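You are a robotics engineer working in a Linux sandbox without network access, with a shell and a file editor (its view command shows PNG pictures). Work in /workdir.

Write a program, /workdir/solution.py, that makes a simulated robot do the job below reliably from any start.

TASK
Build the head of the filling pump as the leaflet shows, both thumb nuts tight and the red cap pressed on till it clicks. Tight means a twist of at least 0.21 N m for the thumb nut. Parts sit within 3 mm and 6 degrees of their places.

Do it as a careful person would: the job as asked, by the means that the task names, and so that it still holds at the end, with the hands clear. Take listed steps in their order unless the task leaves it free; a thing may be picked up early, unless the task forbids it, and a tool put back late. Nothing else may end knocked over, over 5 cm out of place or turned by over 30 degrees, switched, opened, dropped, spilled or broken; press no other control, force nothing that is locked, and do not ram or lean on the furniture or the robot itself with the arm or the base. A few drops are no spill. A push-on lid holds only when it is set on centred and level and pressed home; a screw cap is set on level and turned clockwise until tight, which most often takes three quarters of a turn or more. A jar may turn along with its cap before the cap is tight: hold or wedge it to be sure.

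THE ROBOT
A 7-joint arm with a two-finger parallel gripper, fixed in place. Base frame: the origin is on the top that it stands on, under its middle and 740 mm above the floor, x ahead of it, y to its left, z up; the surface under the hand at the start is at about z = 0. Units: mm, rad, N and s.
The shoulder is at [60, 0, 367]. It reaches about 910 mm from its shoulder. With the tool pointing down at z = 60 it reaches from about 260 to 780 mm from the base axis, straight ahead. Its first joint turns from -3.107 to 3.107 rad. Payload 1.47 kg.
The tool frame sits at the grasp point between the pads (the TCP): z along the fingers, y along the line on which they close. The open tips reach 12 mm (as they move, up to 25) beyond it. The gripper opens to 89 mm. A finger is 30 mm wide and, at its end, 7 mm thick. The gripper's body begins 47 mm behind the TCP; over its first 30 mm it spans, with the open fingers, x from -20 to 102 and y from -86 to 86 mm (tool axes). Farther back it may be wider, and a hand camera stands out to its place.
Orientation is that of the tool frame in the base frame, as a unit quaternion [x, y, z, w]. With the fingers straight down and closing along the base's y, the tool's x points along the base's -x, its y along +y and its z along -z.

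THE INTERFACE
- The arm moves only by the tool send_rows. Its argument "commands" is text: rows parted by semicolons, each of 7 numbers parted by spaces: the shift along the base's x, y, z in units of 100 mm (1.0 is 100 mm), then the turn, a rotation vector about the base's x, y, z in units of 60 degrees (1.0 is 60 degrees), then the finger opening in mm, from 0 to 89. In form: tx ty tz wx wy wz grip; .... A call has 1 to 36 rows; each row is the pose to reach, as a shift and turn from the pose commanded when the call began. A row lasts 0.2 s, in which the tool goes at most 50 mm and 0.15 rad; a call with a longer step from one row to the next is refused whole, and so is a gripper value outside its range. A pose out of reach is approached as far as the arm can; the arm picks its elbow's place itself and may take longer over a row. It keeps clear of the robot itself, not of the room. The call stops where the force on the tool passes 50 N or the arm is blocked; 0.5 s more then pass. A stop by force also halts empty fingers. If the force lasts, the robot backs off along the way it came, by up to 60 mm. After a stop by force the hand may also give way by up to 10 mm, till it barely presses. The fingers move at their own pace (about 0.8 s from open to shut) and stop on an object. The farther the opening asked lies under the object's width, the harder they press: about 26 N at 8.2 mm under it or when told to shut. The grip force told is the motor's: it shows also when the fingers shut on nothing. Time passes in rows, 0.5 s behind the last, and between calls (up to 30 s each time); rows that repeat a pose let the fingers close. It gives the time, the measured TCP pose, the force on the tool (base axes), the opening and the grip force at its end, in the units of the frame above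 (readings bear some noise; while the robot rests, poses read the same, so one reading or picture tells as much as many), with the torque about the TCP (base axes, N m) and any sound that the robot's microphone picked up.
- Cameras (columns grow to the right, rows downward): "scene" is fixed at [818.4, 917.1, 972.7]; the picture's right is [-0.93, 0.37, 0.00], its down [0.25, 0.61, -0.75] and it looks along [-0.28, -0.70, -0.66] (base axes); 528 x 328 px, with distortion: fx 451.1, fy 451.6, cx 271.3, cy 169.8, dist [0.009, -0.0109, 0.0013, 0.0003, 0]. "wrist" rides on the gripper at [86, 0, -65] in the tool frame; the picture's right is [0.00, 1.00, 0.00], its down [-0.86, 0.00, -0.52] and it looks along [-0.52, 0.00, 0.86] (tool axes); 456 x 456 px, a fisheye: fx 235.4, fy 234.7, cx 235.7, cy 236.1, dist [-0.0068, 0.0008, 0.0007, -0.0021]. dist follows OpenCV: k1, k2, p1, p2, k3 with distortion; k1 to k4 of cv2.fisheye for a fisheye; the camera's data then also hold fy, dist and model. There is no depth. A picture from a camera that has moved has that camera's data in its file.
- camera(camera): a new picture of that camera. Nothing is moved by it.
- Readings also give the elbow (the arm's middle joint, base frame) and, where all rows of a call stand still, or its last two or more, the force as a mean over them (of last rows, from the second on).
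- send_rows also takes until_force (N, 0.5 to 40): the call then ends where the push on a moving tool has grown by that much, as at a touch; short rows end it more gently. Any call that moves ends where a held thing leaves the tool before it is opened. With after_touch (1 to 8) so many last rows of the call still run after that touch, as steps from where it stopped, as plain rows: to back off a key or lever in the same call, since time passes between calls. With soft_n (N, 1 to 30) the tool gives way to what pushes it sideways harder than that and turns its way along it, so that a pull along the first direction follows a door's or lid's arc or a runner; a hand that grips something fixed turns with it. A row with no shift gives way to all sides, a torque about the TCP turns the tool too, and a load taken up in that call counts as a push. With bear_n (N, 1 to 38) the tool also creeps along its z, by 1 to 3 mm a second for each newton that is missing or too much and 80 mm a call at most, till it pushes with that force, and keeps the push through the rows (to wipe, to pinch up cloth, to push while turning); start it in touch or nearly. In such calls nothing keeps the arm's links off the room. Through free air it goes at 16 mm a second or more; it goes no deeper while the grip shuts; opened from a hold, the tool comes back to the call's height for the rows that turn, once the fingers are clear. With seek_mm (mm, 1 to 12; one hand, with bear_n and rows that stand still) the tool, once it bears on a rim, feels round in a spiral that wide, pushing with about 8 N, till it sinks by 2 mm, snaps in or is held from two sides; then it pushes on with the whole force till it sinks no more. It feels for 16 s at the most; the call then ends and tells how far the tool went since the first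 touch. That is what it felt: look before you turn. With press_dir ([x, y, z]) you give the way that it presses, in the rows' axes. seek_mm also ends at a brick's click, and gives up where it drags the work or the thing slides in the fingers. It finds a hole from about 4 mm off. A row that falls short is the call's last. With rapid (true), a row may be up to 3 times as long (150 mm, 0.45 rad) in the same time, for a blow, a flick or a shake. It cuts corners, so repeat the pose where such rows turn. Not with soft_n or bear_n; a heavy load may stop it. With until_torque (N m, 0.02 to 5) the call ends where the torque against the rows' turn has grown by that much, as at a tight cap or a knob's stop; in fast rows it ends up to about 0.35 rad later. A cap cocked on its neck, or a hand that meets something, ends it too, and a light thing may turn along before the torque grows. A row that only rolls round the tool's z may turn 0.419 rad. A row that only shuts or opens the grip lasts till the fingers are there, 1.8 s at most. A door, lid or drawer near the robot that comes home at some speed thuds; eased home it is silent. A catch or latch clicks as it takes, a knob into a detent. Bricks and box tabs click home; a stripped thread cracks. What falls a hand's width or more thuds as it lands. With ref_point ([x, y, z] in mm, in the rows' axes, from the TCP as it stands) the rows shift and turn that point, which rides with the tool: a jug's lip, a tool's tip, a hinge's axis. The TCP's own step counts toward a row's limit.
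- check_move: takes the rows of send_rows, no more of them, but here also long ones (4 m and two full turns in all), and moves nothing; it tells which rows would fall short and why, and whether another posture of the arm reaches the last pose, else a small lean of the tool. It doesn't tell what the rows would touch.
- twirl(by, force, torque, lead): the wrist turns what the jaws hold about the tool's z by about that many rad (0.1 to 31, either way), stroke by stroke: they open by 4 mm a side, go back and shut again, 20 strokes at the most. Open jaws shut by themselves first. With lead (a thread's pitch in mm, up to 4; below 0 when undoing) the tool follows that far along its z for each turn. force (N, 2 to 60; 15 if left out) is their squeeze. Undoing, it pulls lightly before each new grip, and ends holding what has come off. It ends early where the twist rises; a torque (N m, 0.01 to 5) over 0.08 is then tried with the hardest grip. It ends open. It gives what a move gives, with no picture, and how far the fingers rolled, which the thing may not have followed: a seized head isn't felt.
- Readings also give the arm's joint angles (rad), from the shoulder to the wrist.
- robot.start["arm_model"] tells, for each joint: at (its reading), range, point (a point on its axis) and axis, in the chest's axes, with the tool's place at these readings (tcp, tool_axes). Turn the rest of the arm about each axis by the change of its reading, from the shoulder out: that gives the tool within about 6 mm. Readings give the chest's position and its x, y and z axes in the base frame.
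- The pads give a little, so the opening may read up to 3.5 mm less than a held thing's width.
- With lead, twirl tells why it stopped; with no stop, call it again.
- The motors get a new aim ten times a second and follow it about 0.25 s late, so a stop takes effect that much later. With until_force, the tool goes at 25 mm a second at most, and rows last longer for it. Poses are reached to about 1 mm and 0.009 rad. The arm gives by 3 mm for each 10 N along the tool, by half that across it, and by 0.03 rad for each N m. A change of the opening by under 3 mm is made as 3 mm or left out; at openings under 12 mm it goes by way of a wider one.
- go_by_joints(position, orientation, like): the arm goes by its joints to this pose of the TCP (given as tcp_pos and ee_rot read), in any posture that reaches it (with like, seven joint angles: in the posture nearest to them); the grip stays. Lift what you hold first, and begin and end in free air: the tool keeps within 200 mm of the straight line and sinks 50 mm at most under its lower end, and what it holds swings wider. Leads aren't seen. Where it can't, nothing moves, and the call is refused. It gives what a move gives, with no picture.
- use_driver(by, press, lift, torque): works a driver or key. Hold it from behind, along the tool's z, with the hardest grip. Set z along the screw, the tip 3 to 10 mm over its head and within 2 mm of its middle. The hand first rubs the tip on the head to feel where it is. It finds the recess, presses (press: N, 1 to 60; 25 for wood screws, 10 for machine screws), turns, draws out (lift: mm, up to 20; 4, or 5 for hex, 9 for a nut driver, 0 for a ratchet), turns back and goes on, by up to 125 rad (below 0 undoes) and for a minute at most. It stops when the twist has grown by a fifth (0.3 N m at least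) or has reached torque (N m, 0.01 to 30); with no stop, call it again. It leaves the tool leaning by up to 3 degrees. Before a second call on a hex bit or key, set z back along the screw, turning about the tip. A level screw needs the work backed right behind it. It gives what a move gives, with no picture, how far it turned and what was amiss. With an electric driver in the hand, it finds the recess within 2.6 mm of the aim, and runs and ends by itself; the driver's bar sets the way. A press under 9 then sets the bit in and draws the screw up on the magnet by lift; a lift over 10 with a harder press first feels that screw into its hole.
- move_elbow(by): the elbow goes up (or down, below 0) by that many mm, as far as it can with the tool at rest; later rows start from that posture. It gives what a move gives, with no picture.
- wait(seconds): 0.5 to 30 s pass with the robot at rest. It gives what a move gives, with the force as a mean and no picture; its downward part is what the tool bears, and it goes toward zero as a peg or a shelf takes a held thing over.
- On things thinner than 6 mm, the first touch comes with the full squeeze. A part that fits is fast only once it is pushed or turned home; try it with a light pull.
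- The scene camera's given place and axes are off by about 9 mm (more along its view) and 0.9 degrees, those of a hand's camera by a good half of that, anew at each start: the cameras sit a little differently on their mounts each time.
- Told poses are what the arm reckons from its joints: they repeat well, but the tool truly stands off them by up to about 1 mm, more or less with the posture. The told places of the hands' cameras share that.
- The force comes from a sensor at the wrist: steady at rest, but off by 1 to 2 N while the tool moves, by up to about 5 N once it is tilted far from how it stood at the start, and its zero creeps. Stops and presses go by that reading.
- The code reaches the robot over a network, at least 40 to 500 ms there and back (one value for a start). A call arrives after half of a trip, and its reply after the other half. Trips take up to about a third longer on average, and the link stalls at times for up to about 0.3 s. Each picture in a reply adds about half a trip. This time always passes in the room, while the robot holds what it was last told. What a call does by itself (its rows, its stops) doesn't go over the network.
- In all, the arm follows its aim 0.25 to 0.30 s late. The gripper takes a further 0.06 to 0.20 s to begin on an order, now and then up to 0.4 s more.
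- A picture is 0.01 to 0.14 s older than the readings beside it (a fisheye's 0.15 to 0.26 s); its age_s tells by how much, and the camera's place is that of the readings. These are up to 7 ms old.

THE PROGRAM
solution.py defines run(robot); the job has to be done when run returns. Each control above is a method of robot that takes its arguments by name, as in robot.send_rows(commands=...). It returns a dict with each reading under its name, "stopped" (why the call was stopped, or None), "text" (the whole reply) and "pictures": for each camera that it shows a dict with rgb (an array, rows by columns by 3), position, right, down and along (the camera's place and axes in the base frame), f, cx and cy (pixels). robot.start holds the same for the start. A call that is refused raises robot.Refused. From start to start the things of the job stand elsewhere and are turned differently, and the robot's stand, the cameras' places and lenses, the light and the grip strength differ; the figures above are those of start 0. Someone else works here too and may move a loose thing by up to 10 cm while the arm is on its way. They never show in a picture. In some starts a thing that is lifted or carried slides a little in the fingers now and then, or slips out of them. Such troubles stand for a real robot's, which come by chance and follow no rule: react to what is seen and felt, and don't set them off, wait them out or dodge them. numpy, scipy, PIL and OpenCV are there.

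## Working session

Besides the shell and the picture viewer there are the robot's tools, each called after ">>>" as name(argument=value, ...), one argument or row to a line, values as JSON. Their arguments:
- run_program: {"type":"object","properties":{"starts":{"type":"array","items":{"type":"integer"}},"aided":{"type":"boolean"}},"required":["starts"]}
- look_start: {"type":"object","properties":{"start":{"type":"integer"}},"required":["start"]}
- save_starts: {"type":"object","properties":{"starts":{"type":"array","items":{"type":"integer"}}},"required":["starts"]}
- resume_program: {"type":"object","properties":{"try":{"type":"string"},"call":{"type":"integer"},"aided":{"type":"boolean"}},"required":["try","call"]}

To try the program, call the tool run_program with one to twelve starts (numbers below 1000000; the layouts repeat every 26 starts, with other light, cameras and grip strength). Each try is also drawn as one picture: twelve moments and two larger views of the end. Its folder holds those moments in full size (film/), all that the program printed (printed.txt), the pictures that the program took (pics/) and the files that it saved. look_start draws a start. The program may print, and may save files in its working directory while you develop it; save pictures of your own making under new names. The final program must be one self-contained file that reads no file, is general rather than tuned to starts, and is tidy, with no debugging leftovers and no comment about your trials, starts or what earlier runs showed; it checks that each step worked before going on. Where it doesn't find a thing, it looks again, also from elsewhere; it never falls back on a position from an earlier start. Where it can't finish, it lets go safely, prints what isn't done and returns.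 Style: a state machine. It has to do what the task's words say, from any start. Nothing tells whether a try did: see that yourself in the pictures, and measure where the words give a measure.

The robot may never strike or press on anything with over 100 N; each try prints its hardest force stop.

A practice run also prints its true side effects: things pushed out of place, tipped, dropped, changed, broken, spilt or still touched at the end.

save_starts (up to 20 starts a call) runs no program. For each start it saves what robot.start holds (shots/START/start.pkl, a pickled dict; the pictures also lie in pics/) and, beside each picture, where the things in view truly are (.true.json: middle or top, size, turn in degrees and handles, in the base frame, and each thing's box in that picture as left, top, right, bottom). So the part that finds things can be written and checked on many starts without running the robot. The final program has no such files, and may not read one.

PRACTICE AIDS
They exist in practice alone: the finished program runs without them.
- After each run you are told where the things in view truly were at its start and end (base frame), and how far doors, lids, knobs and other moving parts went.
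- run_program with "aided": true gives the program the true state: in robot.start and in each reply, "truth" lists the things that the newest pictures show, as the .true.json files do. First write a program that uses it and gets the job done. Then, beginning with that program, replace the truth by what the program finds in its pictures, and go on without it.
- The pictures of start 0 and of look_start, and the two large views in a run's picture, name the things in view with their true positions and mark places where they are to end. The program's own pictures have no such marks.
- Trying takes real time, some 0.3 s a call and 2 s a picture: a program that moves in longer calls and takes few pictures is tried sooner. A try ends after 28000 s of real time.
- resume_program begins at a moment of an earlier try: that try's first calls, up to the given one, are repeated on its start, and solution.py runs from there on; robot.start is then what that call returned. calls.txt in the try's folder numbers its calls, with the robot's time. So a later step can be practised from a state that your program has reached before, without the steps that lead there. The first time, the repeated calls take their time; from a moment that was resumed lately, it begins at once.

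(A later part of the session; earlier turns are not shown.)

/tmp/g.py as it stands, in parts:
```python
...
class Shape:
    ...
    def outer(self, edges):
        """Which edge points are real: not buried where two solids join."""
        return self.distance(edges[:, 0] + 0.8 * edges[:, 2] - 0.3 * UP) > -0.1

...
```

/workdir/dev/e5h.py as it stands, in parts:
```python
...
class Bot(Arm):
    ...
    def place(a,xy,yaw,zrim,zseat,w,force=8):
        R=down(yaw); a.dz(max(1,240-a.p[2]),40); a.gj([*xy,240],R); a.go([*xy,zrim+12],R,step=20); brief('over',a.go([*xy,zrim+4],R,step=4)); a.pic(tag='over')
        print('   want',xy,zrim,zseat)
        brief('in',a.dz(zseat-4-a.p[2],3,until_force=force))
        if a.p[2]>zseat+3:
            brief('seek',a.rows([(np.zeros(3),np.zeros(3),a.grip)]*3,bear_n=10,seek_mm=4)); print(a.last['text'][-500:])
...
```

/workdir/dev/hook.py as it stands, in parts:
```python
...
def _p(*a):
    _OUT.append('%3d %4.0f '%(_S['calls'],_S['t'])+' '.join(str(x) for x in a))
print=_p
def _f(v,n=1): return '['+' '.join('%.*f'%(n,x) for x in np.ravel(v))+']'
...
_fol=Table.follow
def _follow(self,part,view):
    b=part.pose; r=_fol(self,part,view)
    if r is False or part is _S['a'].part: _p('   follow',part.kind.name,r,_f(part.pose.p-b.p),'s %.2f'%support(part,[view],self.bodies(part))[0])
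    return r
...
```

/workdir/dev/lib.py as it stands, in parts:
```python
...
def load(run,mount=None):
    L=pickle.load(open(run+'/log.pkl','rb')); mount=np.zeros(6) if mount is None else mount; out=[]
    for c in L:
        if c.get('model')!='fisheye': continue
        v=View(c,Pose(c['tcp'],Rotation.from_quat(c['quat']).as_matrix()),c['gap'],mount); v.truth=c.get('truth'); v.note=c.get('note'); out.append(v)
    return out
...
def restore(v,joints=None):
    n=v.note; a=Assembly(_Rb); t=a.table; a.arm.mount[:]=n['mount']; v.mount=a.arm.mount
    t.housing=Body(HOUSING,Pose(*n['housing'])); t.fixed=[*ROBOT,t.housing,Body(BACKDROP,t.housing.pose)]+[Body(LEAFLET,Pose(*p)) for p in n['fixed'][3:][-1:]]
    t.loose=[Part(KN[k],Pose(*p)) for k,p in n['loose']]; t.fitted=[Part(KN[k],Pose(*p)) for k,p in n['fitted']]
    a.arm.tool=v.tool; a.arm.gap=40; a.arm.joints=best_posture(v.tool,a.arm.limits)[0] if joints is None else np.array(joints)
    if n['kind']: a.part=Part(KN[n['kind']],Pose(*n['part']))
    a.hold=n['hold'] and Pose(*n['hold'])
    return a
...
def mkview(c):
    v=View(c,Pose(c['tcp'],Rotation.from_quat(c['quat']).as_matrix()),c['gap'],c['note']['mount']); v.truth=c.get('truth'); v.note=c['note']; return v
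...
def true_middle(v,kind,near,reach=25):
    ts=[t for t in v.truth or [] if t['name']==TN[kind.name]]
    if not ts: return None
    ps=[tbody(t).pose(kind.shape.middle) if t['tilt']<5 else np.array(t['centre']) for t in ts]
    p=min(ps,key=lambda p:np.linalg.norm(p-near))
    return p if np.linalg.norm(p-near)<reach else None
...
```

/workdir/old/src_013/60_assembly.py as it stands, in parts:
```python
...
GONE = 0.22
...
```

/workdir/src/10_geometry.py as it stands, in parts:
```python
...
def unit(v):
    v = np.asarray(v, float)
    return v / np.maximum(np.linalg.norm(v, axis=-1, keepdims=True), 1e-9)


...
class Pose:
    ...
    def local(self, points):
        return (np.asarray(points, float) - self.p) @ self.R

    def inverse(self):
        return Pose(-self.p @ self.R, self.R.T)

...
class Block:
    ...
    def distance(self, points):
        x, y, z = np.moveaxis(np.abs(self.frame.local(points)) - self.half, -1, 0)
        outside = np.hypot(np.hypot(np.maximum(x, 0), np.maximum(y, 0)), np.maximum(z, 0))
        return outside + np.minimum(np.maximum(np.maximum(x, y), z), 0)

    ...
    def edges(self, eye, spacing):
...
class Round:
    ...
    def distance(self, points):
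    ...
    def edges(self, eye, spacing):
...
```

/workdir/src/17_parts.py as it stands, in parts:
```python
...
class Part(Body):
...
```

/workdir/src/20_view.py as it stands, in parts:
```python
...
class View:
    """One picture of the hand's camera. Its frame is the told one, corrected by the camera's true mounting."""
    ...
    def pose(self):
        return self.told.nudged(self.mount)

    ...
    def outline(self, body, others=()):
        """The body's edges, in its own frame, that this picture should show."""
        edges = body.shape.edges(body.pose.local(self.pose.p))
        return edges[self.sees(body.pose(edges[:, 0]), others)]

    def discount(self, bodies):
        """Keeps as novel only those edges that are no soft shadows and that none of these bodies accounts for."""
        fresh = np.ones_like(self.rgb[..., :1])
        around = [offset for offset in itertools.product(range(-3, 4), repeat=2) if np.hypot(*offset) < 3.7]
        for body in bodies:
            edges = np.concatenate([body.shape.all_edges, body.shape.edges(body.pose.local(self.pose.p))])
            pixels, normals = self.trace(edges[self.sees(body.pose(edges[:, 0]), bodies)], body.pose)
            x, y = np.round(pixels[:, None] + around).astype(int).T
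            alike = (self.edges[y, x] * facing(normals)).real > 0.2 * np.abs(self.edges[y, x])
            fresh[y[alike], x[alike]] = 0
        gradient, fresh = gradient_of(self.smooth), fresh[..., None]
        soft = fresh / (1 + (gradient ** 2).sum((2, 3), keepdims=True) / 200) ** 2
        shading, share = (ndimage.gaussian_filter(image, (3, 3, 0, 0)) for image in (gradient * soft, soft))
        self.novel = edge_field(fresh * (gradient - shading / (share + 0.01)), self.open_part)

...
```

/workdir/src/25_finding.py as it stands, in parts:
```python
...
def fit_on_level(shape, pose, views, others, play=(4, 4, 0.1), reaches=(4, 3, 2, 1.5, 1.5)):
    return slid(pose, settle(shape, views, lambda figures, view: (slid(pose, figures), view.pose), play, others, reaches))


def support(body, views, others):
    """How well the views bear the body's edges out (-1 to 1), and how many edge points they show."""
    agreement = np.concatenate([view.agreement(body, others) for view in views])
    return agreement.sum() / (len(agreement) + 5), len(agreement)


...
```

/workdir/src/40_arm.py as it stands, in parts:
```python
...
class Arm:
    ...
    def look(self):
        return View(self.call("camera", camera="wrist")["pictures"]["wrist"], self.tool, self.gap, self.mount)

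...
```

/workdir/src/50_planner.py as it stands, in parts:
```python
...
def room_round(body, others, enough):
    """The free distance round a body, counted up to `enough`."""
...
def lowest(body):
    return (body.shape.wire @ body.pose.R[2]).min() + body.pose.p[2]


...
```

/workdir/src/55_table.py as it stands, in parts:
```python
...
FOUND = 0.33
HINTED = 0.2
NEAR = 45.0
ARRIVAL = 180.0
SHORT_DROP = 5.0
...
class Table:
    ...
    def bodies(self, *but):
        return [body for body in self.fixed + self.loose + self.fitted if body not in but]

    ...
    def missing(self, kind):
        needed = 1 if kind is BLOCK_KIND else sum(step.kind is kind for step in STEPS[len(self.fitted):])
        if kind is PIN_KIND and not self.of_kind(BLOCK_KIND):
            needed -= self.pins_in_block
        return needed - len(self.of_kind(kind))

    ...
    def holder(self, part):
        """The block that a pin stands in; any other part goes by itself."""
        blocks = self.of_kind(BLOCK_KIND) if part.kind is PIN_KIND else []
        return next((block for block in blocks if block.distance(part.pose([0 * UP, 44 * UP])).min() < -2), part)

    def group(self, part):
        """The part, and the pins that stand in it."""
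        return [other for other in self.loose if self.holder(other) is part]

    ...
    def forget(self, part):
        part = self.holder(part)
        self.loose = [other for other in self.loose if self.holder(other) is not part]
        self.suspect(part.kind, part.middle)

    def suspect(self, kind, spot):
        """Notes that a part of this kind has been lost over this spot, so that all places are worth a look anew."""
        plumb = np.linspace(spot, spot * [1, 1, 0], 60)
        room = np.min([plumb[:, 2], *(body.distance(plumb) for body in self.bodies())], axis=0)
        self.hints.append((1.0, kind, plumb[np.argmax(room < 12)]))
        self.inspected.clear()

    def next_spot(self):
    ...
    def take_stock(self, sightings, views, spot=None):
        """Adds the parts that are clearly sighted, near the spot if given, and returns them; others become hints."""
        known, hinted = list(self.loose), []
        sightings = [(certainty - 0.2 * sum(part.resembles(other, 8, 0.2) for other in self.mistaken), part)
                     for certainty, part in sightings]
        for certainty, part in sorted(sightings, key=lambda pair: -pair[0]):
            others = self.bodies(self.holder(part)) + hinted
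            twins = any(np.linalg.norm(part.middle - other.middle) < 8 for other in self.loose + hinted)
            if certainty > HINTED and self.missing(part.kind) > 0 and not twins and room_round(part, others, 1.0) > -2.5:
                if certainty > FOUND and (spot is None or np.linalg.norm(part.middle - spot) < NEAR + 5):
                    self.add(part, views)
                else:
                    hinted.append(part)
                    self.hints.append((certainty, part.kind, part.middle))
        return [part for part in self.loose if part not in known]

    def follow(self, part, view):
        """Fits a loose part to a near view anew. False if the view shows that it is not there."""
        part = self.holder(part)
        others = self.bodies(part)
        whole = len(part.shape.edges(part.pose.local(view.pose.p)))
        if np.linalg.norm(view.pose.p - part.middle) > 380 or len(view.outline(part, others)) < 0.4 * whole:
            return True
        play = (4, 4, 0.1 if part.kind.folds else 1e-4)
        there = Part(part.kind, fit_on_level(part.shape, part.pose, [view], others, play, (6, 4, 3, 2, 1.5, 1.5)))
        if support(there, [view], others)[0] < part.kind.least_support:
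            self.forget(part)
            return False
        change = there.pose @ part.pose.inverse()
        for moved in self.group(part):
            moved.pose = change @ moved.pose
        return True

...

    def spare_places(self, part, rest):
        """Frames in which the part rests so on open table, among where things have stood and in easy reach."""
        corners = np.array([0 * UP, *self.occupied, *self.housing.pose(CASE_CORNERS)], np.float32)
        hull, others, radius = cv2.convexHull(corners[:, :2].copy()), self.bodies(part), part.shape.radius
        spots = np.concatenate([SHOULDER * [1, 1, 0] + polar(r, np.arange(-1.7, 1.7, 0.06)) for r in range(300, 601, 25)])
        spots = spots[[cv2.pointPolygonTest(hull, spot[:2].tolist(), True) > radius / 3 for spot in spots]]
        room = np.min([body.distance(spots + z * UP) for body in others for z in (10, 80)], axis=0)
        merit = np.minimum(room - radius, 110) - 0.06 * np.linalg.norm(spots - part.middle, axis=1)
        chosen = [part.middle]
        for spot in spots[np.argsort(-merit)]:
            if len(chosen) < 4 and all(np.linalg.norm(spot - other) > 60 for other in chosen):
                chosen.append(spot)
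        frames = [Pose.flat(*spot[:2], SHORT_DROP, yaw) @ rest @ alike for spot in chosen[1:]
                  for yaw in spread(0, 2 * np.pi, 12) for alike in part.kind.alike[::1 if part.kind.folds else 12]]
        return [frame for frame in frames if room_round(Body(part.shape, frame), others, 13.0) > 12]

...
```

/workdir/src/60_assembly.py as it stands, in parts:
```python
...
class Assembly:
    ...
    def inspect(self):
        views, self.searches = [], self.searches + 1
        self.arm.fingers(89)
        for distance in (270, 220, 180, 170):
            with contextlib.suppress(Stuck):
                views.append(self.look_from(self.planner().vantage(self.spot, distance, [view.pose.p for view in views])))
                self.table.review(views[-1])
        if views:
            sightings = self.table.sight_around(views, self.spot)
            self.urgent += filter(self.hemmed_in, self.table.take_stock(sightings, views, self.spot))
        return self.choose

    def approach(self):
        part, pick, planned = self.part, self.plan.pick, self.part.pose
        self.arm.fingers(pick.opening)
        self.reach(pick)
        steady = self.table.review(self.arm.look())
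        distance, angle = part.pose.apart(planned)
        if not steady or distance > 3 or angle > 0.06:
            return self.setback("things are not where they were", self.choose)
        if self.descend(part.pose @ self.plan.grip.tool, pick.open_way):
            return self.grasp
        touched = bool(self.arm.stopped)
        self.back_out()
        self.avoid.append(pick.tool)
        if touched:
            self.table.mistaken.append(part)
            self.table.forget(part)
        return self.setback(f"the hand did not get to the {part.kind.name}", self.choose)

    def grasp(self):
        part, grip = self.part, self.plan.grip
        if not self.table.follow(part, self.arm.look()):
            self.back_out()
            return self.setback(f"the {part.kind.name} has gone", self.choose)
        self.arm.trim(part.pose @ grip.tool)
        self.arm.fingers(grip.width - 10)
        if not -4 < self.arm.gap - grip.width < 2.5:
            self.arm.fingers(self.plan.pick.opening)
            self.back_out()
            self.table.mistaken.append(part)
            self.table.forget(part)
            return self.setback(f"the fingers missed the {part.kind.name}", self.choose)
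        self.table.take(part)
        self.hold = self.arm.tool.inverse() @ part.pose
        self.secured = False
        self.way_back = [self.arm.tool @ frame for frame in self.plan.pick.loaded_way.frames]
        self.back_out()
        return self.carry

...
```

```bash
cd /workdir && cat dev/hook.py dev/drops.py dev/build.py; cat dev/t74.py; cat dev/t69.py
```

```text
# ===== DEV HOOK
import pickle as _pk, time as _tm, traceback as _tb
_LOG=[]; _OUT=[]; _S={'a':None,'state':'','t':0,'calls':0}
def _p(*a):
    _OUT.append('%3d %4.0f '%(_S['calls'],_S['t'])+' '.join(str(x) for x in a))
print=_p
def _f(v,n=1): return '['+' '.join('%.*f'%(n,x) for x in np.ravel(v))+']'
def _pp(P): return (P.p.copy(),P.R.copy()) if P is not None else None
class _R:
    def __init__(s,r): s.r=r; s.start=r.start; s.Refused=r.Refused
    def __getattr__(s,n):
        def call(**k):
            _S['calls']+=1
            try: rep=getattr(s.r,n)(**k)
            except s.r.Refused as e:
                _p('  REFUSED',n,str(e)[:300],'from',_f(_S['a'].arm.joints,2),'to',_f(k.get('like',[]),2)); raise
            _S['t']=rep.get('time_s',_S['t']); a=_S['a']
            if n=='camera':
                p=dict(rep['pictures']['wrist']); p.update(tcp=a.arm.tool.p.tolist(),quat=Rotation.from_matrix(a.arm.tool.R).as_quat().tolist(),gap=a.arm.gap,truth=rep.get('truth'),
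                    note=dict(state=_S['state'],mount=a.arm.mount.copy(),hold=_pp(a.hold),goal=_pp(a.goal),kind=a.part and a.part.kind.name,part=a.part and _pp(a.part.pose),housing=a.table.housing and _pp(a.table.housing.pose),
                    fixed=[_pp(b.pose) for b in a.table.fixed],loose=[(b.kind.name,_pp(b.pose)) for b in a.table.loose],fitted=[(b.kind.name,_pp(b.pose)) for b in a.table.fitted],call=_S['calls']))
                _LOG.append(p); _p('  pic',len(_LOG)-1)
            else:
                opt={x:y for x,y in k.items() if x not in('commands','position','orientation','like')}
                short='approached as far' in rep['text']
                if rep['stopped'] or rep.get('heard') or short or n=='twirl' or 'soft_n' in k or 'bear_n' in k:
                    _p('  ',n,' '.join('%s=%s'%(x[:5],y) for x,y in opt.items()),_f(rep['tcp_pos']),'F',_f(rep['ft_force']),'T',_f(rep['torque'],3),'gap',rep['finger_gap'],rep['finger_force'],(rep['stopped'] or '')[:60 if 'force on the tool changed' not in (rep['stopped'] or '') else 18],rep.get('heard') or '',('SHORT q '+_f(rep['joint angles'],2)+' '+rep['text'][max(0,rep['text'].find('approached as far')-150):][:320].replace('\n',' ')) if short else '',rep.get('fingers rolled',''))
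                if n=='go_by_joints':
                    d=np.abs(np.array(rep['joint angles'])-k['like']).max()
                    if d>0.15 and abs(k['like'][1])>0.15: _p('   posture off',_f(k['like'],2),_f(rep['joint angles'],2))
            return rep
        return call
def _wrap(name):
    f=getattr(Assembly,name)
    def g(self):
        _S['state']=name; t0=_tm.process_time()
        _p('==',name,len(self.table.fitted),'tcp',_f(self.arm.tool.p,0))
        if name=='approach':
            pl=self.plan; w=[pl.pick.tool]
            _p('  ',self.part.kind.name,_f(self.part.middle),'cost %.2f tilt %.0f'%(pl.cost,np.degrees(np.pi-w[0].lean)),'tips',_f(pl.grip.tool((0,0,fingertip(pl.grip.width)))),'w',pl.grip.width,'ways',len(pl.pick.open_way.frames),len(pl.pick.loaded_way.frames),'q',_f(pl.pick.open_way.joints,2))
        if name in('release','press') and self.hold:
            P=self.arm.tool@self.hold; _p('   ended off goal (housing axes)',self.part.kind.name,_f(self.table.housing.pose.R.T@(P.p-self.goal.p),2),'ang %.1f'%np.degrees(P.apart(self.goal)[1]),'toolx',_f(self.table.housing.pose.R.T@self.arm.tool.R[:,0]))
        r=f(self)
        if name=='measure': _p('   housing',_f(self.table.housing.pose.p,2),'%.2f'%np.degrees(self.table.housing.pose.yaw),'mount',_f(self.arm.mount[:3],2),_f(self.arm.mount[3:]*1000)); _p('   loose',[(p.kind.name,_f(p.middle[:2],0)) for p in self.table.loose])
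        if _tm.process_time()-t0>8: _p('   cpu %.0f'%(_tm.process_time()-t0))
        return r
    setattr(Assembly,name,g)
for _n in _STATES: _wrap(_n)
_fih=fit_in_hand
def fit_in_hand(kind,hold,view,*a):
    r=h=_fih(kind,hold,view,*a); m=kind.shape.middle
    tr=[t for t in (_LOG[-1]['truth'] or []) if np.linalg.norm(np.array(t['centre'])-view.tool(h(m)))<40 and t['size'][2]<200]
    tr.sort(key=lambda t:np.linalg.norm(np.array(t['centre'])-view.tool(h(m))))
    _p('   hold',kind.name,'d',_f(h(m)-hold(m),2),_f(np.degrees(Rotation.from_matrix(h.R@hold.R.T).as_rotvec())),'s %.2f'%support(Body(kind.shape,view.tool@h),[view],*a)[0],*[('true-est',_f(view.tool.local(t['centre'])-h(m)),'tilt',t['tilt']) for t in tr[:1]])
    return r
_sb=Assembly.setback
def _setback(self,reason,state):
    if isinstance(reason,Exception) and not isinstance(reason,Stuck): _p('CRASH',_tb.format_exc())
    return _sb(self,reason,state)
Assembly.setback=_setback
_his=Assembly.height_in_seat
def _his2(self,expected):
    n=len(_LOG); r=_his(self,expected); m=self.seat(self.step.kind.shape.middle)
    tr=sorted([t for c in _LOG[n:] for t in c['truth'] or [] if t['name']==_TN[self.step.kind.name]],key=lambda t:np.linalg.norm(t['centre']-m))
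    _p('   seat',len(_LOG)-n,'views h',r if r is None else round(r,1),*[('true',_f(t['centre']-m),t['tilt']) for t in tr[:1]])
    return r
Assembly.height_in_seat=_his2
_TN={'roller pin':'roller pin','roller':'pump roller','rotor star':'rotor star','curved track':'curved track','tube guide':'tube guide','cover':'pump cover','thumb nut':'thumb nut','red cap':'shaft cap','pin block':'pin block'}
_sg=Table.sight_around
def _sightings(self,views,spot):
    F=sorted(_sg(self,views,spot),key=lambda x:-x[0])
    T=[t for c in _LOG[-len(views):] for t in c['truth'] or []]
    new=lambda t,k: t['name']==_TN[k.name] and all(np.linalg.norm(b.middle-t['centre'])>(13 if k is STAR_KIND else 8) for b in self.loose+self.fitted if b.kind is k)
    def off(p):
        lean=np.degrees(p.pose.lean)
        return min([(round(np.linalg.norm(p.middle-t['centre'])),round(min(abs(lean-t['tilt']),abs(180-lean-t['tilt']) if p.kind.reversible else 999))) for t in T if new(t,p.kind)],default='-')
    ok=[(b,p) for b,p in F if room_round(p,self.bodies(self.holder(p)),1.0)>-2.5]
    _p('   spot',_f(spot,0),'sight',' | '.join('%s %.2f %s l%.0f off %s'%(p.kind.name[-5:],b,_f(p.middle,0),np.degrees(p.pose.lean),off(p)) for b,p in ok[:3]))
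    _p('   truth',*{(t['name'][-5:],tuple(t['centre']),t['tilt']) for t in T for k in self.wanted() if new(t,k)})
    return F
Table.sight_around=_sightings
_fol=Table.follow
def _follow(self,part,view):
    b=part.pose; r=_fol(self,part,view)
    if r is False or part is _S['a'].part: _p('   follow',part.kind.name,r,_f(part.pose.p-b.p),'s %.2f'%support(part,[view],self.bodies(part))[0])
    return r
Table.follow=_follow
_add=Table.add
def _add2(self,part,views):
    _p('   add',part.kind.name,_f(part.middle,0),'zaxis',_f(part.pose.R[:,2]),'b %.2f'%belief(part,views,self.bodies())); _add(self,part,views)
Table.add=_add2
def run(robot):
    import builtins
    t0=_tm.time()
    try:
        a=Assembly(_R(robot)); _S['a']=a; a.run()
    except Exception:
        _p('CRASH',_tb.format_exc())
    finally:
        _pk.dump(_LOG,open('log.pkl','wb')); open('trace.txt','w').write('\n'.join(_OUT)+'\n')
        sb=[l[18:70] for l in _OUT if 'Setback' in l]
        builtins.print(_OUT[-1][-300:],'| real %.0f cpu %.0f'%(_tm.time()-t0,_tm.process_time()),'| setbacks',len(sb))

# ===== DEV: induced drops
_rng=None; _D={'plan':{}}
_PD={'roller pin':0.2,'roller':0.17,'rotor star':0.25,'curved track':0.2,'tube guide':0.25,'cover':0.2,'thumb nut':0.2,'red cap':0.25}
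def _due(phase):
    global _rng
    a=_S['a']
    if _rng is None:
        _rng=np.random.default_rng(int(a.views[0].rgb.sum()))
        for i,s in enumerate(STEPS):
            if _rng.random()<_PD[s.kind.name]: _D['plan'][i]=_rng.choice(['grasp','carry','insert'],p=[0.35,0.45,0.2])
    i=len(a.table.fitted)
    if a.hold is not None and a.part.kind is a.step.kind and _S['state']==phase and _D['plan'].get(i)==phase:
        del _D['plan'][i]; return True
def _drop():
    a=_S['a']; _p('   DROP',a.part.kind.name,_S['state'],_f((a.arm.tool@a.hold).p,0)); w=a.plan.grip.width
    a.arm.fingers(w+4); a.arm.fingers(w+4); a.arm.shift(3*UP,1.0); a.arm.fingers(w-10)
_sw=Arm.swing
def _swing(self,joints):
    if _due('carry'):
        _sw(self,self.joints+_rng.uniform(0.3,0.9)*(joints-self.joints)); _drop(); return True
    return _sw(self,joints)
Arm.swing=_swing
_mv=Arm.move
def _move(self,target,step=15.0,**o):
    if _due('grasp') or _due('insert'):
        _mv(self,between(self.tool,target,_rng.uniform(0.25,1.0)),step,**o); _drop()
        if _S['state']=='insert': return False
    return _mv(self,target,step,**o)
Arm.move=_move
LONGEST_SEARCH=10
import glob,sys,re
s='\n\n'.join(open(f).read() for f in sorted(glob.glob('src/*.py')))
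s=s.replace('Rotation\n\n\n\n','Rotation\n\n')
if 'dev' in sys.argv:
    body=s[s.index('    # The states'):]
    states=[n for n in re.findall(r'    def (\w+)\(self\):',body)]
    s+='\n_STATES=%r\n'%states+open('dev/hook.py').read()
    for a in sys.argv[2:]: s+=open(a).read()
open('solution.py','w').write(s)
compile(s,'solution.py','exec'); print(len(s.splitlines()),'lines')
exec(open('dev/lib.py').read())
L=pickle.load(open('runs/018_start123/log.pkl','rb'))
i=[k for k,c in enumerate(L) if c['note']['call']<179][-1]+1
v=mkview(L[i]); a=restore(v); t=a.table; print(len(t.fitted),[(p.kind.name,p.middle.round()) for p in t.loose])
t.occupied=[tbody(x).middle for x in layouts()[123%26][2] if x['name']!='leaflet']
p=Part(PIN_KIND,Pose((353,219,5),turn(UP*(np.arctan2(-0.6,-0.8)))@turn([0,np.pi/2,0]))@Pose((0,0,-22))); t.loose.append(p)
t.fitted+= [Part(PIN_KIND,t.housing.pose@STEPS[1].seat)]*(len(t.fitted)<2)
for part,places,rise in a.errands([p]):
    t0=time.time(); pl=places and a.planner(part).plan(part,places,rise)
    print(part.kind.name,len(places),np.degrees(places[0].lean),pl and (pl.cost,np.degrees(np.pi-pl.pick.tool.lean)),time.time()-t0)
cv2.imwrite('v/a.png',topview(t.bodies(),p.middle,200,2.0))
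t.loose=[q for q in t.loose if q.kind is not PIN_KIND or q is p]
print([(b.kind.name,round(p.clearance(b,50),1)) for b in t.loose if p.clearance(b,50)<50])
for part,places,rise in a.errands([p]):
    t0=time.time(); pl=places and a.planner(part).plan(part,places,rise)
    print(part.kind.name,len(places),np.degrees(places[0].lean),pl and (pl.cost,np.degrees(np.pi-pl.pick.tool.lean)),time.time()-t0)
P=a.planner(p); starts=[p.pose@x for x in PIN_KIND.alike]; n=0
for g in PIN_KIND.grips:
  for op in (22,16):
    o=P.options(g,starts,op,12)
    if o:
        st=P.stance(g,o,op,p,LIFT,12); n+=1
        if n<25: print('%.0f'%np.degrees(np.pi-g.tool.lean),g.tool((0,0,fingertip(10))),op,'%.2f'%g.cost,'%.2f'%o[0][0],st and st.cost)
print(n)
for g in PIN_KIND.grips:
    if abs(np.pi-g.tool.lean-np.pi/2)<0.2 and g.tool((0,0,fingertip(10)))[2]>30:
        for s in starts:
            tool=s@g.tool
            if np.pi-tool.lean<0.2: print(g.tool((0,0,fingertip(10))),tool.p,'head %.1f %.1f'%(lowest(Body(hand_at(10),tool)),lowest(Body(hand_at(22),tool))),[(getattr(getattr(b,'kind',0),'name',i),round(Body(hand_at(22),tool).clearance(b,12),1)) for i,b in enumerate(P.bodies) if Body(hand_at(22),tool).clearance(b,12)<12],P.effort(tool))
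exec(open('dev/lib.py').read())
L=pickle.load(open('runs/018_start125/log.pkl','rb')); v=mkview(L[int(sys.argv[1])]); a=restore(v); t=a.table
t.occupied=[tbody(x).middle for x in layouts()[125%26][2] if x['name']!='leaflet']
p=t.of_kind(CAP_KIND)[0]; print(p.middle,p.pose.R[:,2],np.degrees(p.pose.lean),p.ready)
for part,places,rise in a.errands([p]):
    t0=time.time(); pl=places and a.planner(part).plan(part,places,rise)
    print(len(places),places[0].p,np.degrees(places[0].lean),pl and (pl.cost,np.degrees(np.pi-pl.pick.tool.lean)),time.time()-t0)
    if pl:
        P=a.planner(part)
        for r in CAP_KIND.rests:
            put=P.put(pl.grip,t.spare_places(p,r),LIFT); print('  put',np.degrees(r.lean),put and put.cost)
        break
P=a.planner(p); places=t.spare_places(p,CAP_KIND.rests[0]); starts=[p.pose@x for x in CAP_KIND.alike]
for g in CAP_KIND.grips:
    pitch=np.degrees(np.pi-g.tool.lean)
    if 15<pitch<85:
        o=P.options(g,starts,34,12); u=P.options(g,places,30,12)
        hp=max(lowest(Body(hand_at(22),s@g.tool)) for s in starts); hu=lowest(Body(hand_at(22),places[0]@g.tool))
        if hp>0 : print('%.0f'%pitch,g.tool((0,0,fingertip(22))),'%.2f'%g.cost,'head %.1f %.1f'%(hp,hu),o[:1] and o[0][0],u[:1] and u[0][0])
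```

```bash
cd /workdir && OMP_NUM_THREADS=1 timeout 500 python dev/t74.py 2>&1 | cut -c1-200 | tail -40
```

```text
[ 0.  -3.5 42. ] [337.   207.    26.35] head 1.5 1.4 [(2, np.float64(-2.6)), ('pin block', np.float64(-7.1))] 1.378955409489612e-05
[ 0.  -3.5 42. ] [369.   231.    26.35] head 1.5 1.4 [(2, np.float64(-2.6))] 0.16293901555334714
[ 0.  -5.5 42. ] [337.   207.    24.35] head -0.5 -0.6 [(2, np.float64(-4.6)), ('pin block', np.float64(-6.9))] 1.378955409489612e-05
[ 0.  -5.5 42. ] [369.   231.    24.35] head -0.5 -0.6 [(2, np.float64(-4.6))] 0.16293901555334714
[ 0. -9. 42.] [337.   207.    20.85] head -4.0 -4.1 [(2, np.float64(-5.5)), ('pin block', np.float64(-7.4))] 1.378955409489612e-05
[ 0. -9. 42.] [369.   231.    20.85] head -4.0 -4.1 [(2, np.float64(-8.1))] 0.16293901555334714
[-0.  9. 42.] [337.   207.    20.85] head -4.0 -4.1 [(2, np.float64(-5.5)), ('pin block', np.float64(-7.4))] 0.15592297044974374
[-0.  9. 42.] [369.   231.    20.85] head -4.0 -4.1 [(2, np.float64(-8.1))] 1.6239318978406868e-05
[-0.    2.9  41.77] [333.73 204.55  26.58] head -0.6 -0.7 [(2, np.float64(-2.4)), ('pin block', np.float64(-6.9))] 0.1945590189877462
[-0.    2.9  41.77] [372.27 233.45  26.58] head -0.6 -0.7 [(2, np.float64(-4.6))] 0.03658922898287078
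[ 0.   -2.9  41.77] [333.73 204.55  26.58] head -0.6 -0.7 [(2, np.float64(-2.4)), ('pin block', np.float64(-6.9))] 0.0365695610492273
[ 0.   -2.9  41.77] [372.27 233.45  26.58] head -0.6 -0.7 [(2, np.float64(-4.6))] 0.24933786927737248
[-0.    6.4  41.77] [333.73 204.55  23.08] head -4.1 -4.2 [(2, np.float64(-3.8)), ('pin block', np.float64(-7.9))] 0.1945590189877462
[-0.    6.4  41.77] [372.27 233.45  23.08] head -4.1 -4.2 [(2, np.float64(-7.6))] 0.03658922898287078
[ 0.   -6.4  41.77] [333.73 204.55  23.08] head -4.1 -4.2 [(2, np.float64(-3.8)), ('pin block', np.float64(-7.9))] 0.0365695610492273
[ 0.   -6.4  41.77] [372.27 233.45  23.08] head -4.1 -4.2 [(2, np.float64(-7.6))] 0.24933786927737248
[-0.    0.9  34.77] [339.33 208.75  28.58] head 1.4 1.3 [(2, np.float64(-1.9)), ('pin block', np.float64(-7.3))] 0.1945590189877462
[-0.    0.9  34.77] [366.67 229.25  28.58] head 1.4 1.3 [(2, np.float64(-3.2)), ('pin block', np.float64(7.1))] 0.03658922898287078
[ 0.   -0.9  34.77] [339.33 208.75  28.58] head 1.4 1.3 [(2, np.float64(-1.9)), ('pin block', np.float64(-7.3))] 0.0365695610492273
[ 0.   -0.9  34.77] [366.67 229.25  28.58] head 1.4 1.3 [(2, np.float64(-3.2)), ('pin block', np.float64(7.1))] 0.24933786927737248
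[ 0.    0.   30.77] [342.53 211.15  29.48] head 2.3 2.2 [(2, np.float64(-1.8)), ('pin block', np.float64(-6.4))] 0.1934635776090104
[ 0.    0.   30.77] [363.47 226.85  29.48] head 2.3 2.2 [(2, np.float64(-2.7)), ('pin block', np.float64(3.1))] 0.0365885366069073
[ 0.    0.   30.77] [342.53 211.15  29.48] head 2.3 2.2 [(2, np.float64(-1.8)), ('pin block', np.float64(-6.4))] 0.03656924308452704
[ 0.    0.   30.77] [363.47 226.85  29.48] head 2.3 2.2 [(2, np.float64(-2.7)), ('pin block', np.float64(3.1))] 0.2474899432452116
[-0.    0.9  37.27] [337.33 207.25  28.58] head 1.4 1.3 [(2, np.float64(-1.7)), ('pin block', np.float64(-7.3))] 0.1945590189877462
[-0.    0.9  37.27] [368.67 230.75  28.58] head 1.4 1.3 [(2, np.float64(-2.8)), ('pin block', np.float64(9.5))] 0.03658922898287078
[ 0.   -0.9  37.27] [337.33 207.25  28.58] head 1.4 1.3 [(2, np.float64(-1.7)), ('pin block', np.float64(-7.3))] 0.0365695610492273
[ 0.   -0.9  37.27] [368.67 230.75  28.58] head 1.4 1.3 [(2, np.float64(-2.8)), ('pin block', np.float64(9.5))] 0.24933786927737248
[-0.    1.6  41.77] [333.73 204.55  27.87] head 0.7 0.6 [(2, np.float64(-1.7)), ('pin block', np.float64(-7.1))] 0.1945590189877462
[-0.    1.6  41.77] [372.27 233.45  27.87] head 0.7 0.6 [(2, np.float64(-3.3))] 0.03658922898287078
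[ 0.   -1.6  41.77] [333.73 204.55  27.87] head 0.7 0.6 [(2, np.float64(-1.7)), ('pin block', np.float64(-7.1))] 0.0365695610492273
[ 0.   -1.6  41.77] [372.27 233.45  27.87] head 0.7 0.6 [(2, np.float64(-3.3))] 0.24933786927737248
[ 0.    0.   34.77] [339.33 208.75  29.48] head 2.3 2.2 [(2, np.float64(-1.7)), ('pin block', np.float64(-6.4))] 0.1945590189877462
[ 0.    0.   34.77] [366.67 229.25  29.48] head 2.3 2.2 [(2, np.float64(-2.3)), ('pin block', np.float64(7.1))] 0.03658922898287078
[ 0.    0.   34.77] [339.33 208.75  29.48] head 2.3 2.2 [(2, np.float64(-1.7)), ('pin block', np.float64(-6.4))] 0.0365695610492273
[ 0.    0.   34.77] [366.67 229.25  29.48] head 2.3 2.2 [(2, np.float64(-2.3)), ('pin block', np.float64(7.1))] 0.24933786927737248
[ 0.   -0.9  30.77] [342.53 211.15  30.37] head 3.2 3.1 [(2, np.float64(-1.5)), ('pin block', np.float64(-5.6))] 0.19322565793280705
[ 0.   -0.9  30.77] [363.47 226.85  30.37] head 3.2 3.1 [(2, np.float64(-1.8)), ('pin block', np.float64(3.1))] 0.03658912018148624
[-0.    0.9  30.77] [342.53 211.15  30.37] head 3.2 3.1 [(2, np.float64(-1.5)), ('pin block', np.float64(-5.6))] 0.036569170111443706
[-0.    0.9  30.77] [363.47 226.85  30.37] head 3.2 3.1 [(2, np.float64(-1.8)), ('pin block', np.float64(3.1))] 0.2490126332138136
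```

```bash
cd /workdir && OMP_NUM_THREADS=1 timeout 500 python dev/t69.py 112 2>&1 | cut -c1-200 | head -20
```

```text
[  16.07 -375.8    10.43] [-0.94 -0.33  0.  ] 89.99999999999999 False
72 [  57.05 -325.14    5.  ] 0.0 (np.float64(4.971448349837239), np.float64(30.000000000000018)) 1.2484290599822998
  put 0.0 2.073398192508307
  put 89.99999999999999 0.3293401728271478
  put 180.0 None
80 [-0.    2.9  12.77] 0.77 head 5.0 -24.4 0.06256955257536306 []
80 [ 0.   -2.9  12.77] 0.77 head 5.0 -83.3 0.13124514942048934 []
80 [-0.    6.4  12.77] 0.79 head 1.5 -24.4 1.0617380140824924 []
80 [ 0.   -6.4  12.77] 0.79 head 1.5 -83.3 1.1301587265271598 []
70 [-0.    4.13 12.1 ] 0.81 head 1.2 -3.9 [] []
70 [ 0.   -4.13 12.1 ] 0.81 head 1.2 -64.0 [] []
70 [-0.    3.87 12.1 ] 0.85 head 1.4 -3.9 1.218720135658481 []
70 [ 0.   -3.87 12.1 ] 0.85 head 1.4 -64.0 1.3086050558920768 []
80 [-0.    2.9  16.77] 0.96 head 5.0 -20.4 0.06197064454637355 []
80 [ 0.   -2.9  16.77] 0.96 head 5.0 -79.3 0.1312706493349812 []
80 [-0.    6.4  16.77] 1.00 head 1.5 -20.4 1.0611299452506955 []
80 [ 0.   -6.4  16.77] 1.00 head 1.5 -79.3 1.1302269670387 []
80 [-0.    1.6  12.77] 1.05 head 6.3 -24.4 0.06256955257536306 []
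80 [ 0.   -1.6  12.77] 1.05 head 6.3 -83.3 0.13124514942048934 []
70 [-0.    4.13 16.1 ] 1.13 head 1.2 0.1 [] []
```

```bash
cd /workdir && cat dev/t63.py; for r in 016 017 018; do echo $r; for d in runs/${r}_start*; do echo -n "$(basename $d | cut -d_ -f2) drops=$(grep -c DROP $d/trace.txt) slips=$(grep -c 'slipped out' $d/trace.txt); "; done; echo; done; cat /tmp/a.txt /tmp/b.txt
```

```text
# synthetic recovery chains: kind index, rest index, count
exec(open('dev/lib.py').read())
def stage(s,idx):
    a=Assembly(_Rb); a.table=t=table_of(s); home=None
    for st in STEPS[:idx+1]:
        p=t.of_kind(st.kind)[0]; t.take(p); home=p.middle
        if len(t.fitted)<idx: p.pose=t.housing.pose@st.seat; t.fitted.append(p)
    return a,t,home
def chain_of(a,t,p):
    log=[]
    for _ in range(5):
        for part,places,rise in a.errands([p]):
            pl=places and a.planner(part).plan(part,places,rise)
            if pl: break
        else: return log+['NO WAY']
        part.pose=pl.pick.tool@pl.grip.tool.inverse(); P=a.planner(part)
        tag='%s%.1f/%.0f'%('' if part is p else part.kind.name[-4:]+':',pl.cost,np.degrees(np.pi-pl.pick.tool.lean))
        if part is p and P.put(pl.grip,*t.seats(a.step)): return log+[tag,'ok']
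        for r in part.kind.rests:
            put=P.put(pl.grip,t.spare_places(part,r),LIFT)
            if put: break
        else: return log+[tag,'NO PARK']
        part.pose=put.tool@pl.grip.tool.inverse(); log.append(tag+'>l%.0f'%np.degrees(part.pose.lean))
        if part.kind is STAR_KIND and part.pose.lean<1.4: part.pose=Pose.flat(*part.middle[:2],0,1.0)
    return log+['LOOP']
if __name__=='__main__':
  rng=np.random.default_rng(1)
  for spec in sys.argv[2:]:
    idx,ri=map(int,spec.split(':')); kind=STEPS[idx].kind; res=[]; t0=time.time()
    while len(res)<int(sys.argv[1]):
        s=int(rng.integers(26))
        try: a,t,home=stage(s,idx)
        except IndexError: continue
        c=home+rng.uniform(0,0.8)*(t.housing.pose.p-home)+rng.normal(0,50,3)
        p=Part(kind,Pose.flat(*c[:2],0,rng.uniform(0,7))@kind.rests[ri])
        if room_round(p,t.bodies(),1.0)<0.5 or t.housing.distance(p.middle)<0: continue
        t.loose.append(p); r=np.linalg.norm(p.middle[:2]-(60,0)); rm=room_round(p,t.bodies(p),99); L=chain_of(a,t,p); res.append(L[-1]=='ok')
        if L[-1]!='ok' or len(res)<3: print('  ',s,'r%.0f room %.0f'%(r,rm),*L,flush=True)
    print(kind.name,ri,'%d/%d'%(sum(res),len(res)),'%.0fs each'%((time.time()-t0)/len(res)),flush=True)
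016
start102 drops=0 slips=0; start79 drops=0 slips=2; start80 drops=0 slips=1; start81 drops=0 slips=1; start83 drops=0 slips=0; start85 drops=0 slips=0; start87 drops=0 slips=0; start92 drops=0 slips=0; start93 drops=0 slips=0; start94 drops= slips=; start97 drops=0 slips=2; start99 drops=0 slips=0; 
017
start104 drops=3 slips=5; start105 drops=8 slips=9; start106 drops=6 slips=6; start107 drops=6 slips=6; start108 drops=7 slips=7; start109 drops=6 slips=7; start110 drops=4 slips=5; start111 drops=7 slips=7; start112 drops=3 slips=3; start113 drops=2 slips=3; start114 drops=5 slips=5; start115 drops=8 slips=8; 
018
start116 drops=3 slips=3; start117 drops=1 slips=1; start118 drops=1 slips=1; start119 drops=2 slips=3; start120 drops=1 slips=3; start121 drops=1 slips=1; start122 drops=2 slips=2; start123 drops=3 slips=5; start124 drops=3 slips=3; start125 drops=4 slips=4; start126 drops=3 slips=3; start127 drops=3 slips=3; 
grep: runs/016_start94/trace.txt: No such file or directory
grep: runs/016_start94/trace.txt: No such file or directory
```

```bash
cd /workdir && python - <<'EOF'
import re
p='src/55_table.py'; s=open(p).read()
a=s.index('    def follow(self, part, view):'); b=s.index('    def spare_places(')
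s=s[:a]+'''    def follow(self, part, views, needed=0.0):
        """Moves a loose part to where near views support it better, and as needed. False if it is not there."""
        part = self.holder(part)
        others = self.bodies(part)
        views = [view for view in views if view.shows(part, others)]
        if not views:
            return True
        play = (4, 4, 0.1 if part.kind.folds else 1e-4)
        there = Part(part.kind, fit_on_level(part.shape, part.pose, views, others, play, (6, 4, 3, 2, 1.5, 1.5)))
        before, after = (support(body, views, others)[0] for body in (part, there))
        if max(before, after) < part.kind.least_support:
            self.forget(part)
            return False
        if after > max(before - 0.03, needed):
            change = there.pose @ part.pose.inverse()
            for moved in self.group(part):
                moved.pose = change @ moved.pose
        return True

    def review(self, views, target=None):
        """Follows all loose parts in these views, the target closely. True if none has left its place."""
        groups = [part for part in self.loose if self.holder(part) is part]
        return all([self.follow(part, views, 0.0 if target in self.group(part) else CLEAR) for part in groups])

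'''+s[b:]
s=s.replace('''HINTED = 0.2
''','''HINTED = 0.2
CLEAR = 0.45
''')
s=s.replace('''        self.suspect(part.kind, part.middle)

    def suspect(self, kind, spot):
        """Notes that a part of this kind has been lost over this spot, so that all places are worth a look anew."""''','''        self.suspect(part.kind, part.middle, 150)

    def suspect(self, kind, spot, reach=np.inf):
        """Notes that a part of this kind has been lost over this spot: places within reach are worth a look anew."""''')
s=s.replace('''        self.inspected.clear()
''','''        self.inspected = [other for other in self.inspected if np.linalg.norm(other - spot) > reach]
''')
s=s.replace('''            if certainty > HINTED and self.missing(part.kind) > 0 and not twins and room_round(part, others, 1.0) > -2.5:
''','''            wanted = certainty > HINTED and self.missing(part.kind) > 0 and not twins
            if wanted and min(room_round(part, others, 1.0), lowest(part)) > -2.5:
''')
open(p,'w').write(s)
p='src/20_view.py'; s=open(p).read()
s=s.replace('''    def discount(self, bodies):''','''    def shows(self, body, others):
        """Whether enough of the body is in sight, and near and steeply enough, to tell where on its level it is."""
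        ray, whole = self.pose.p - body.middle, len(body.shape.edges(body.pose.local(self.pose.p)))
        return ray @ ray < 380 * ray[2] and len(self.outline(body, others)) > 0.4 * whole

    def discount(self, bodies):''')
open(p,'w').write(s)
p='src/60_assembly.py'; s=open(p).read()
s=s.replace('''                self.table.review(views[-1])
        if views:
''','''        if views:
            self.table.review(views)
''')
s=s.replace("self.table.review(self.arm.look())","self.table.review([self.arm.look()], part)")
s=s.replace("self.table.follow(part, self.arm.look())","self.table.follow(part, [self.arm.look()])")
open(p,'w').write(s)
p='dev/hook.py'; s=open(p).read()
s=s.replace('''def _follow(self,part,view):
    b=part.pose; r=_fol(self,part,view)
    if r is False or part is _S['a'].part: _p('   follow',part.kind.name,r,_f(part.pose.p-b.p),'s %.2f'%support(part,[view],self.bodies(part))[0])''','''def _follow(self,part,views,*n):
    b=part.pose; r=_fol(self,part,views,*n)
    if r is False or part is _S['a'].part: _p('   follow',part.kind.name,r,_f(part.middle,0),_f(part.pose.p-b.p),'s %.2f'%support(part,views,self.bodies(part))[0])''')
open(p,'w').write(s)
EOF
cat > dev/t75.py <<'EOF'
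# how often do approach/grasp views fail View.shows for the target; false gone with the new rule
exec(open('dev/lib.py').read())
import collections
C=collections.Counter()
for run in sys.argv[1:]:
    L=pickle.load(open(run+'/log.pkl','rb')); i=0
    while i<len(L):
        c=L[i]; st=c['note']['state']; grp=[c]; i+=1
        if st=='inspect':
            while i<len(L) and L[i]['note']['state']=='inspect' and len(grp)<4: grp.append(L[i]); i+=1
        if st not in('approach','grasp','inspect'): continue
        V=[mkview(x) for x in grp]; a=restore(V[0]); t=a.table
        for v in V: v.mount=a.arm.mount
        for p in [p for p in t.loose if t.holder(p) is p]:
            tgt=st!='inspect' and any(np.linalg.norm(q.middle-a.part.middle)<1 for q in t.group(p))
            if st=='grasp' and not tgt: continue
            vs=[v for v in V if v.shows(p,t.bodies(p))]
            if not vs:
                if tgt: C[st,'target unseen']+=1; r=V[0].pose.p-p.middle; print(run,i-1,st,p.kind.name,'unseen',r@r/r[2],np.degrees(np.pi-V[0].tool.lean))
                continue
            tm=[m for v in V if (m:=true_middle(v,p.kind,p.middle,12)) is not None]
            m0=p.middle; loose=list(t.loose); ok=t.follow(p,V,0 if tgt else CLEAR); t.loose=loose
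            C[st,tgt,ok,bool(tm)]+=1
            if tm and not ok: print(run,i-1,st,p.kind.name,'FALSE GONE',np.linalg.norm(tm[0]-m0).round(1),len(vs),'%.2f'%support(p,vs,t.bodies(p))[0])
            if ok and not tm: print(run,i-1,st,p.kind.name,'kept w/o truth',m0,len(vs),'%.2f'%support(p,vs,t.bodies(p))[0])
            if ok and tm:
                e0,e1=np.linalg.norm((tm[0]-m0)[:2]),np.linalg.norm((tm[0]-p.middle)[:2])
                if e1>e0+1.5: print(run,i-1,st,p.kind.name,tgt,'worse %.1f %.1f'%(e0,e1))
print(sorted(C.items(),key=str))
EOF
OMP_NUM_THREADS=1 timeout 560 python dev/t75.py runs/018_start11[6-9] runs/018_start12[0-3] 2>&1 | cut -c1-400 | tail -70; cat /tmp/a.txt /tmp/b.txt
```

```text
runs/018_start116 29 approach rotor star FALSE GONE 4.0 1 0.19
runs/018_start116 29 approach tube guide FALSE GONE 2.8 1 0.20
runs/018_start116 38 approach rotor star kept w/o truth [ 78.4  387.62   8.94] 1 0.73
runs/018_start116 41 approach roller False worse 0.5 2.2
runs/018_start116 85 approach pin block False worse 1.6 5.0
runs/018_start116 130 approach red cap unseen 633.2766491279765 59.90226482129065
runs/018_start116 131 grasp red cap unseen -525.3903065426427 60.10074553925154
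runs/018_start117 24 inspect roller FALSE GONE 5.9 2 0.21
runs/018_start117 24 inspect rotor star False worse 9.6 13.8
runs/018_start117 28 inspect rotor star kept w/o truth [323.83 355.51   8.98] 3 0.74
runs/018_start117 28 inspect tube guide False worse 1.2 2.8
runs/018_start117 32 inspect rotor star kept w/o truth [322.21 356.58   8.98] 2 0.76
runs/018_start117 36 inspect roller FALSE GONE 7.7 1 0.12
runs/018_start117 40 inspect rotor star kept w/o truth [327.04 350.66   8.98] 1 0.14
runs/018_start117 40 inspect tube guide False worse 4.4 7.2
runs/018_start117 48 inspect rotor star False worse 11.6 13.7
runs/018_start117 50 approach rotor star kept w/o truth [324.01 356.19   9.  ] 1 0.69
runs/018_start117 80 inspect pin block FALSE GONE 2.6 2 0.06
runs/018_start117 84 inspect tube guide kept w/o truth [456.25 253.24  20.99] 1 0.22
runs/018_start117 84 inspect rotor star kept w/o truth [326.18 352.81   9.  ] 1 0.69
runs/018_start117 91 approach roller FALSE GONE 5.6 1 0.17
runs/018_start117 99 inspect rotor star kept w/o truth [323.37 356.21   9.  ] 2 0.79
runs/018_start117 103 inspect roller FALSE GONE 9.0 1 -0.05
runs/018_start117 111 inspect rotor star kept w/o truth [322.54 356.37   9.  ] 2 0.80
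runs/018_start117 123 inspect roller FALSE GONE 6.2 2 0.20
runs/018_start117 127 inspect roller FALSE GONE 5.9 1 0.15
runs/018_start117 131 inspect roller FALSE GONE 6.4 1 0.25
runs/018_start117 131 inspect roller False worse 0.6 2.1
runs/018_start117 135 inspect pin block False worse 0.3 2.8
runs/018_start119 12 approach rotor star kept w/o truth [587.98 248.1    9.  ] 1 0.76
runs/018_start119 45 grasp rotor star unseen 816.8519801238535 39.89973776482479
runs/018_start119 59 grasp rotor star unseen 822.8444645614308 39.86788821012852
runs/018_start120 32 approach tube guide False worse 4.1 7.6
runs/018_start120 51 grasp rotor star kept w/o truth [162.19 329.54   9.  ] 1 0.73
runs/018_start121 27 approach rotor star kept w/o truth [416.94 395.11   9.  ] 1 0.65
runs/018_start121 35 approach rotor star kept w/o truth [417.09 394.11   9.  ] 1 0.84
runs/018_start121 67 approach thumb nut False worse 2.4 4.2
runs/018_start121 73 inspect thumb nut False worse 2.2 4.3
runs/018_start122 45 approach rotor star kept w/o truth [ -4.4  561.86   9.  ] 1 0.79
runs/018_start122 46 approach rotor star kept w/o truth [ -3.94 558.26   9.  ] 1 0.79
runs/018_start122 47 grasp rotor star kept w/o truth [ -3.85 558.4    9.  ] 1 0.71
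runs/018_start123 59 approach pin block FALSE GONE 6.6 1 0.13
runs/018_start123 94 approach rotor star kept w/o truth [112.93 345.27   9.  ] 1 0.73
runs/018_start123 100 inspect pin block False worse 1.8 3.4
[(('approach', 'target unseen'), 1), (('approach', False, False, True), 4), (('approach', False, True, False), 6), (('approach', False, True, True), 142), (('approach', True, True, False), 2), (('approach', True, True, True), 118), (('grasp', 'target unseen'), 3), (('grasp', True, False, False), 1), (('grasp', True, True, False), 2), (('grasp', True, True, True), 101), (('inspect', False, False, T
```

```bash
cd /workdir && python - <<'EOF'
p='src/55_table.py'; s=open(p).read()
s=s.replace('''    def follow(self, part, views, needed=0.0):
        """Moves a loose part to where near views support it better, and as needed. False if it is not there."""''','''    def follow(self, part, views, spot):
        """False if near views of a spot show that a loose part has gone. One close to the spot is fitted anew."""''')
s=s.replace('''        if after > max(before - 0.03, needed):
''','''        if after > before - 0.03 and part.distance(spot) < 80:
''')
a=s.index('    def review('); b=s.index('    def spare_places(')
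s=s[:a]+'''    def review(self, views, spot):
        """Follows all loose parts in these views. True if none has left its place."""
        return all([self.follow(part, views, spot) for part in [part for part in self.loose if self.holder(part) is part]])

'''+s[b:]
s=s.replace('CLEAR = 0.45\n','')
open(p,'w').write(s)
p='src/60_assembly.py'; s=open(p).read()
s=s.replace("self.table.review(views)","self.table.review(views, self.spot)")
s=s.replace("self.table.review([self.arm.look()], part)","self.table.review([self.arm.look()], part.middle)")
s=s.replace("self.table.follow(part, [self.arm.look()])","self.table.follow(part, [self.arm.look()], part.middle)")
open(p,'w').write(s)
EOF
cat > dev/t75.py <<'EOF'
# replay of follow with fresh calibration and own poses
exec(open('dev/lib.py').read())
import collections
C=collections.Counter()
for run in sys.argv[1:]:
    L=pickle.load(open(run+'/log.pkl','rb')); i=0; s=int(run.split('start')[1])
    m,hp,hR=pickle.load(open('dev/hyp/mount%d.pkl'%s,'rb'))
    S=[mkview(c) for c in L if c['note']['state'] in('survey','measure')]
    for v in S: v.mount=m
    first=restore(mkview(L[len(S)])).table; own=[]
    for p in first.loose:
        if first.holder(p) is p: own.append(Part(p.kind,fit_on_level(p.shape,p.pose,S,first.bodies(p))))
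    while i<len(L):
        c=L[i]; st=c['note']['state']; grp=[c]; i+=1
        if st=='inspect':
            while i<len(L) and L[i]['note']['state']=='inspect' and len(grp)<4: grp.append(L[i]); i+=1
        if st not in('approach','grasp','inspect'): continue
        V=[mkview(x) for x in grp]; a=restore(V[0]); t=a.table
        for v in V: v.mount=m
        if st=='inspect':
            A=np.zeros((3,3)); b=np.zeros(3)
            for v in V:
                r=v.told.R@unit([0,-0.25,1]); M=np.eye(3)-np.outer(r,r); A+=M; b+=M@v.told.p
            spot=np.linalg.solve(A+1e-4*np.eye(3),b)
        else: spot=a.part.middle
        for p in [p for p in t.loose if t.holder(p) is p]:
            o=[q for q in own if q.kind is p.kind and np.linalg.norm(q.middle-p.middle)<15]
            if not o: continue
            o=o[0]; p.pose=o.pose
            tgt=st!='inspect' and p.distance(spot)<15
            if st=='grasp' and not tgt: continue
            vs=[v for v in V if v.shows(p,t.bodies(p))]
            if not vs: continue
            tm=[x for v in V if (x:=true_middle(v,p.kind,p.middle,20)) is not None]
            m0=p.middle; loose=list(t.loose); ok=t.follow(p,V,spot); t.loose=loose; o.pose=p.pose
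            C[st,tgt,ok,bool(tm)]+=1
            if tm and not ok: print(run,i-1,st,p.kind.name,'FALSE GONE',np.linalg.norm(tm[0]-m0).round(1),len(vs),'%.2f'%support(p,vs,t.bodies(p))[0],'d %.0f'%p.distance(spot),[round((r:=v.pose.p-p.middle)@r/r[2]) for v in vs])
            if ok and not tm: print(run,i-1,st,p.kind.name,'kept w/o truth',m0,len(vs),'%.2f'%support(p,vs,t.bodies(p))[0])
            if ok and tm:
                e0,e1=np.linalg.norm((tm[0]-m0)[:2]),np.linalg.norm((tm[0]-p.middle)[:2])
                if e1>e0+1.5: print(run,i-1,st,p.kind.name,tgt,'worse %.1f %.1f'%(e0,e1))
for k in sorted(C.items(),key=str): print(k)
EOF
OMP_NUM_THREADS=1 timeout 560 python dev/t75.py runs/018_start* 2>&1 | cut -c1-200 | tail -70; cat /tmp/a.txt /tmp/b.txt
```

```text
runs/018_start126 86 approach cover FALSE GONE 14.3 1 -0.02 d 4 [294]
runs/018_start126 87 grasp cover FALSE GONE 14.3 1 -0.08 d 4 [301]
(('approach', np.False_, True, True), 206)
(('approach', np.True_, False, True), 1)
(('approach', np.True_, True, True), 129)
(('grasp', np.True_, False, False), 2)
(('grasp', np.True_, False, True), 1)
(('grasp', np.True_, True, True), 113)
(('inspect', False, True, True), 153)
58
67
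```

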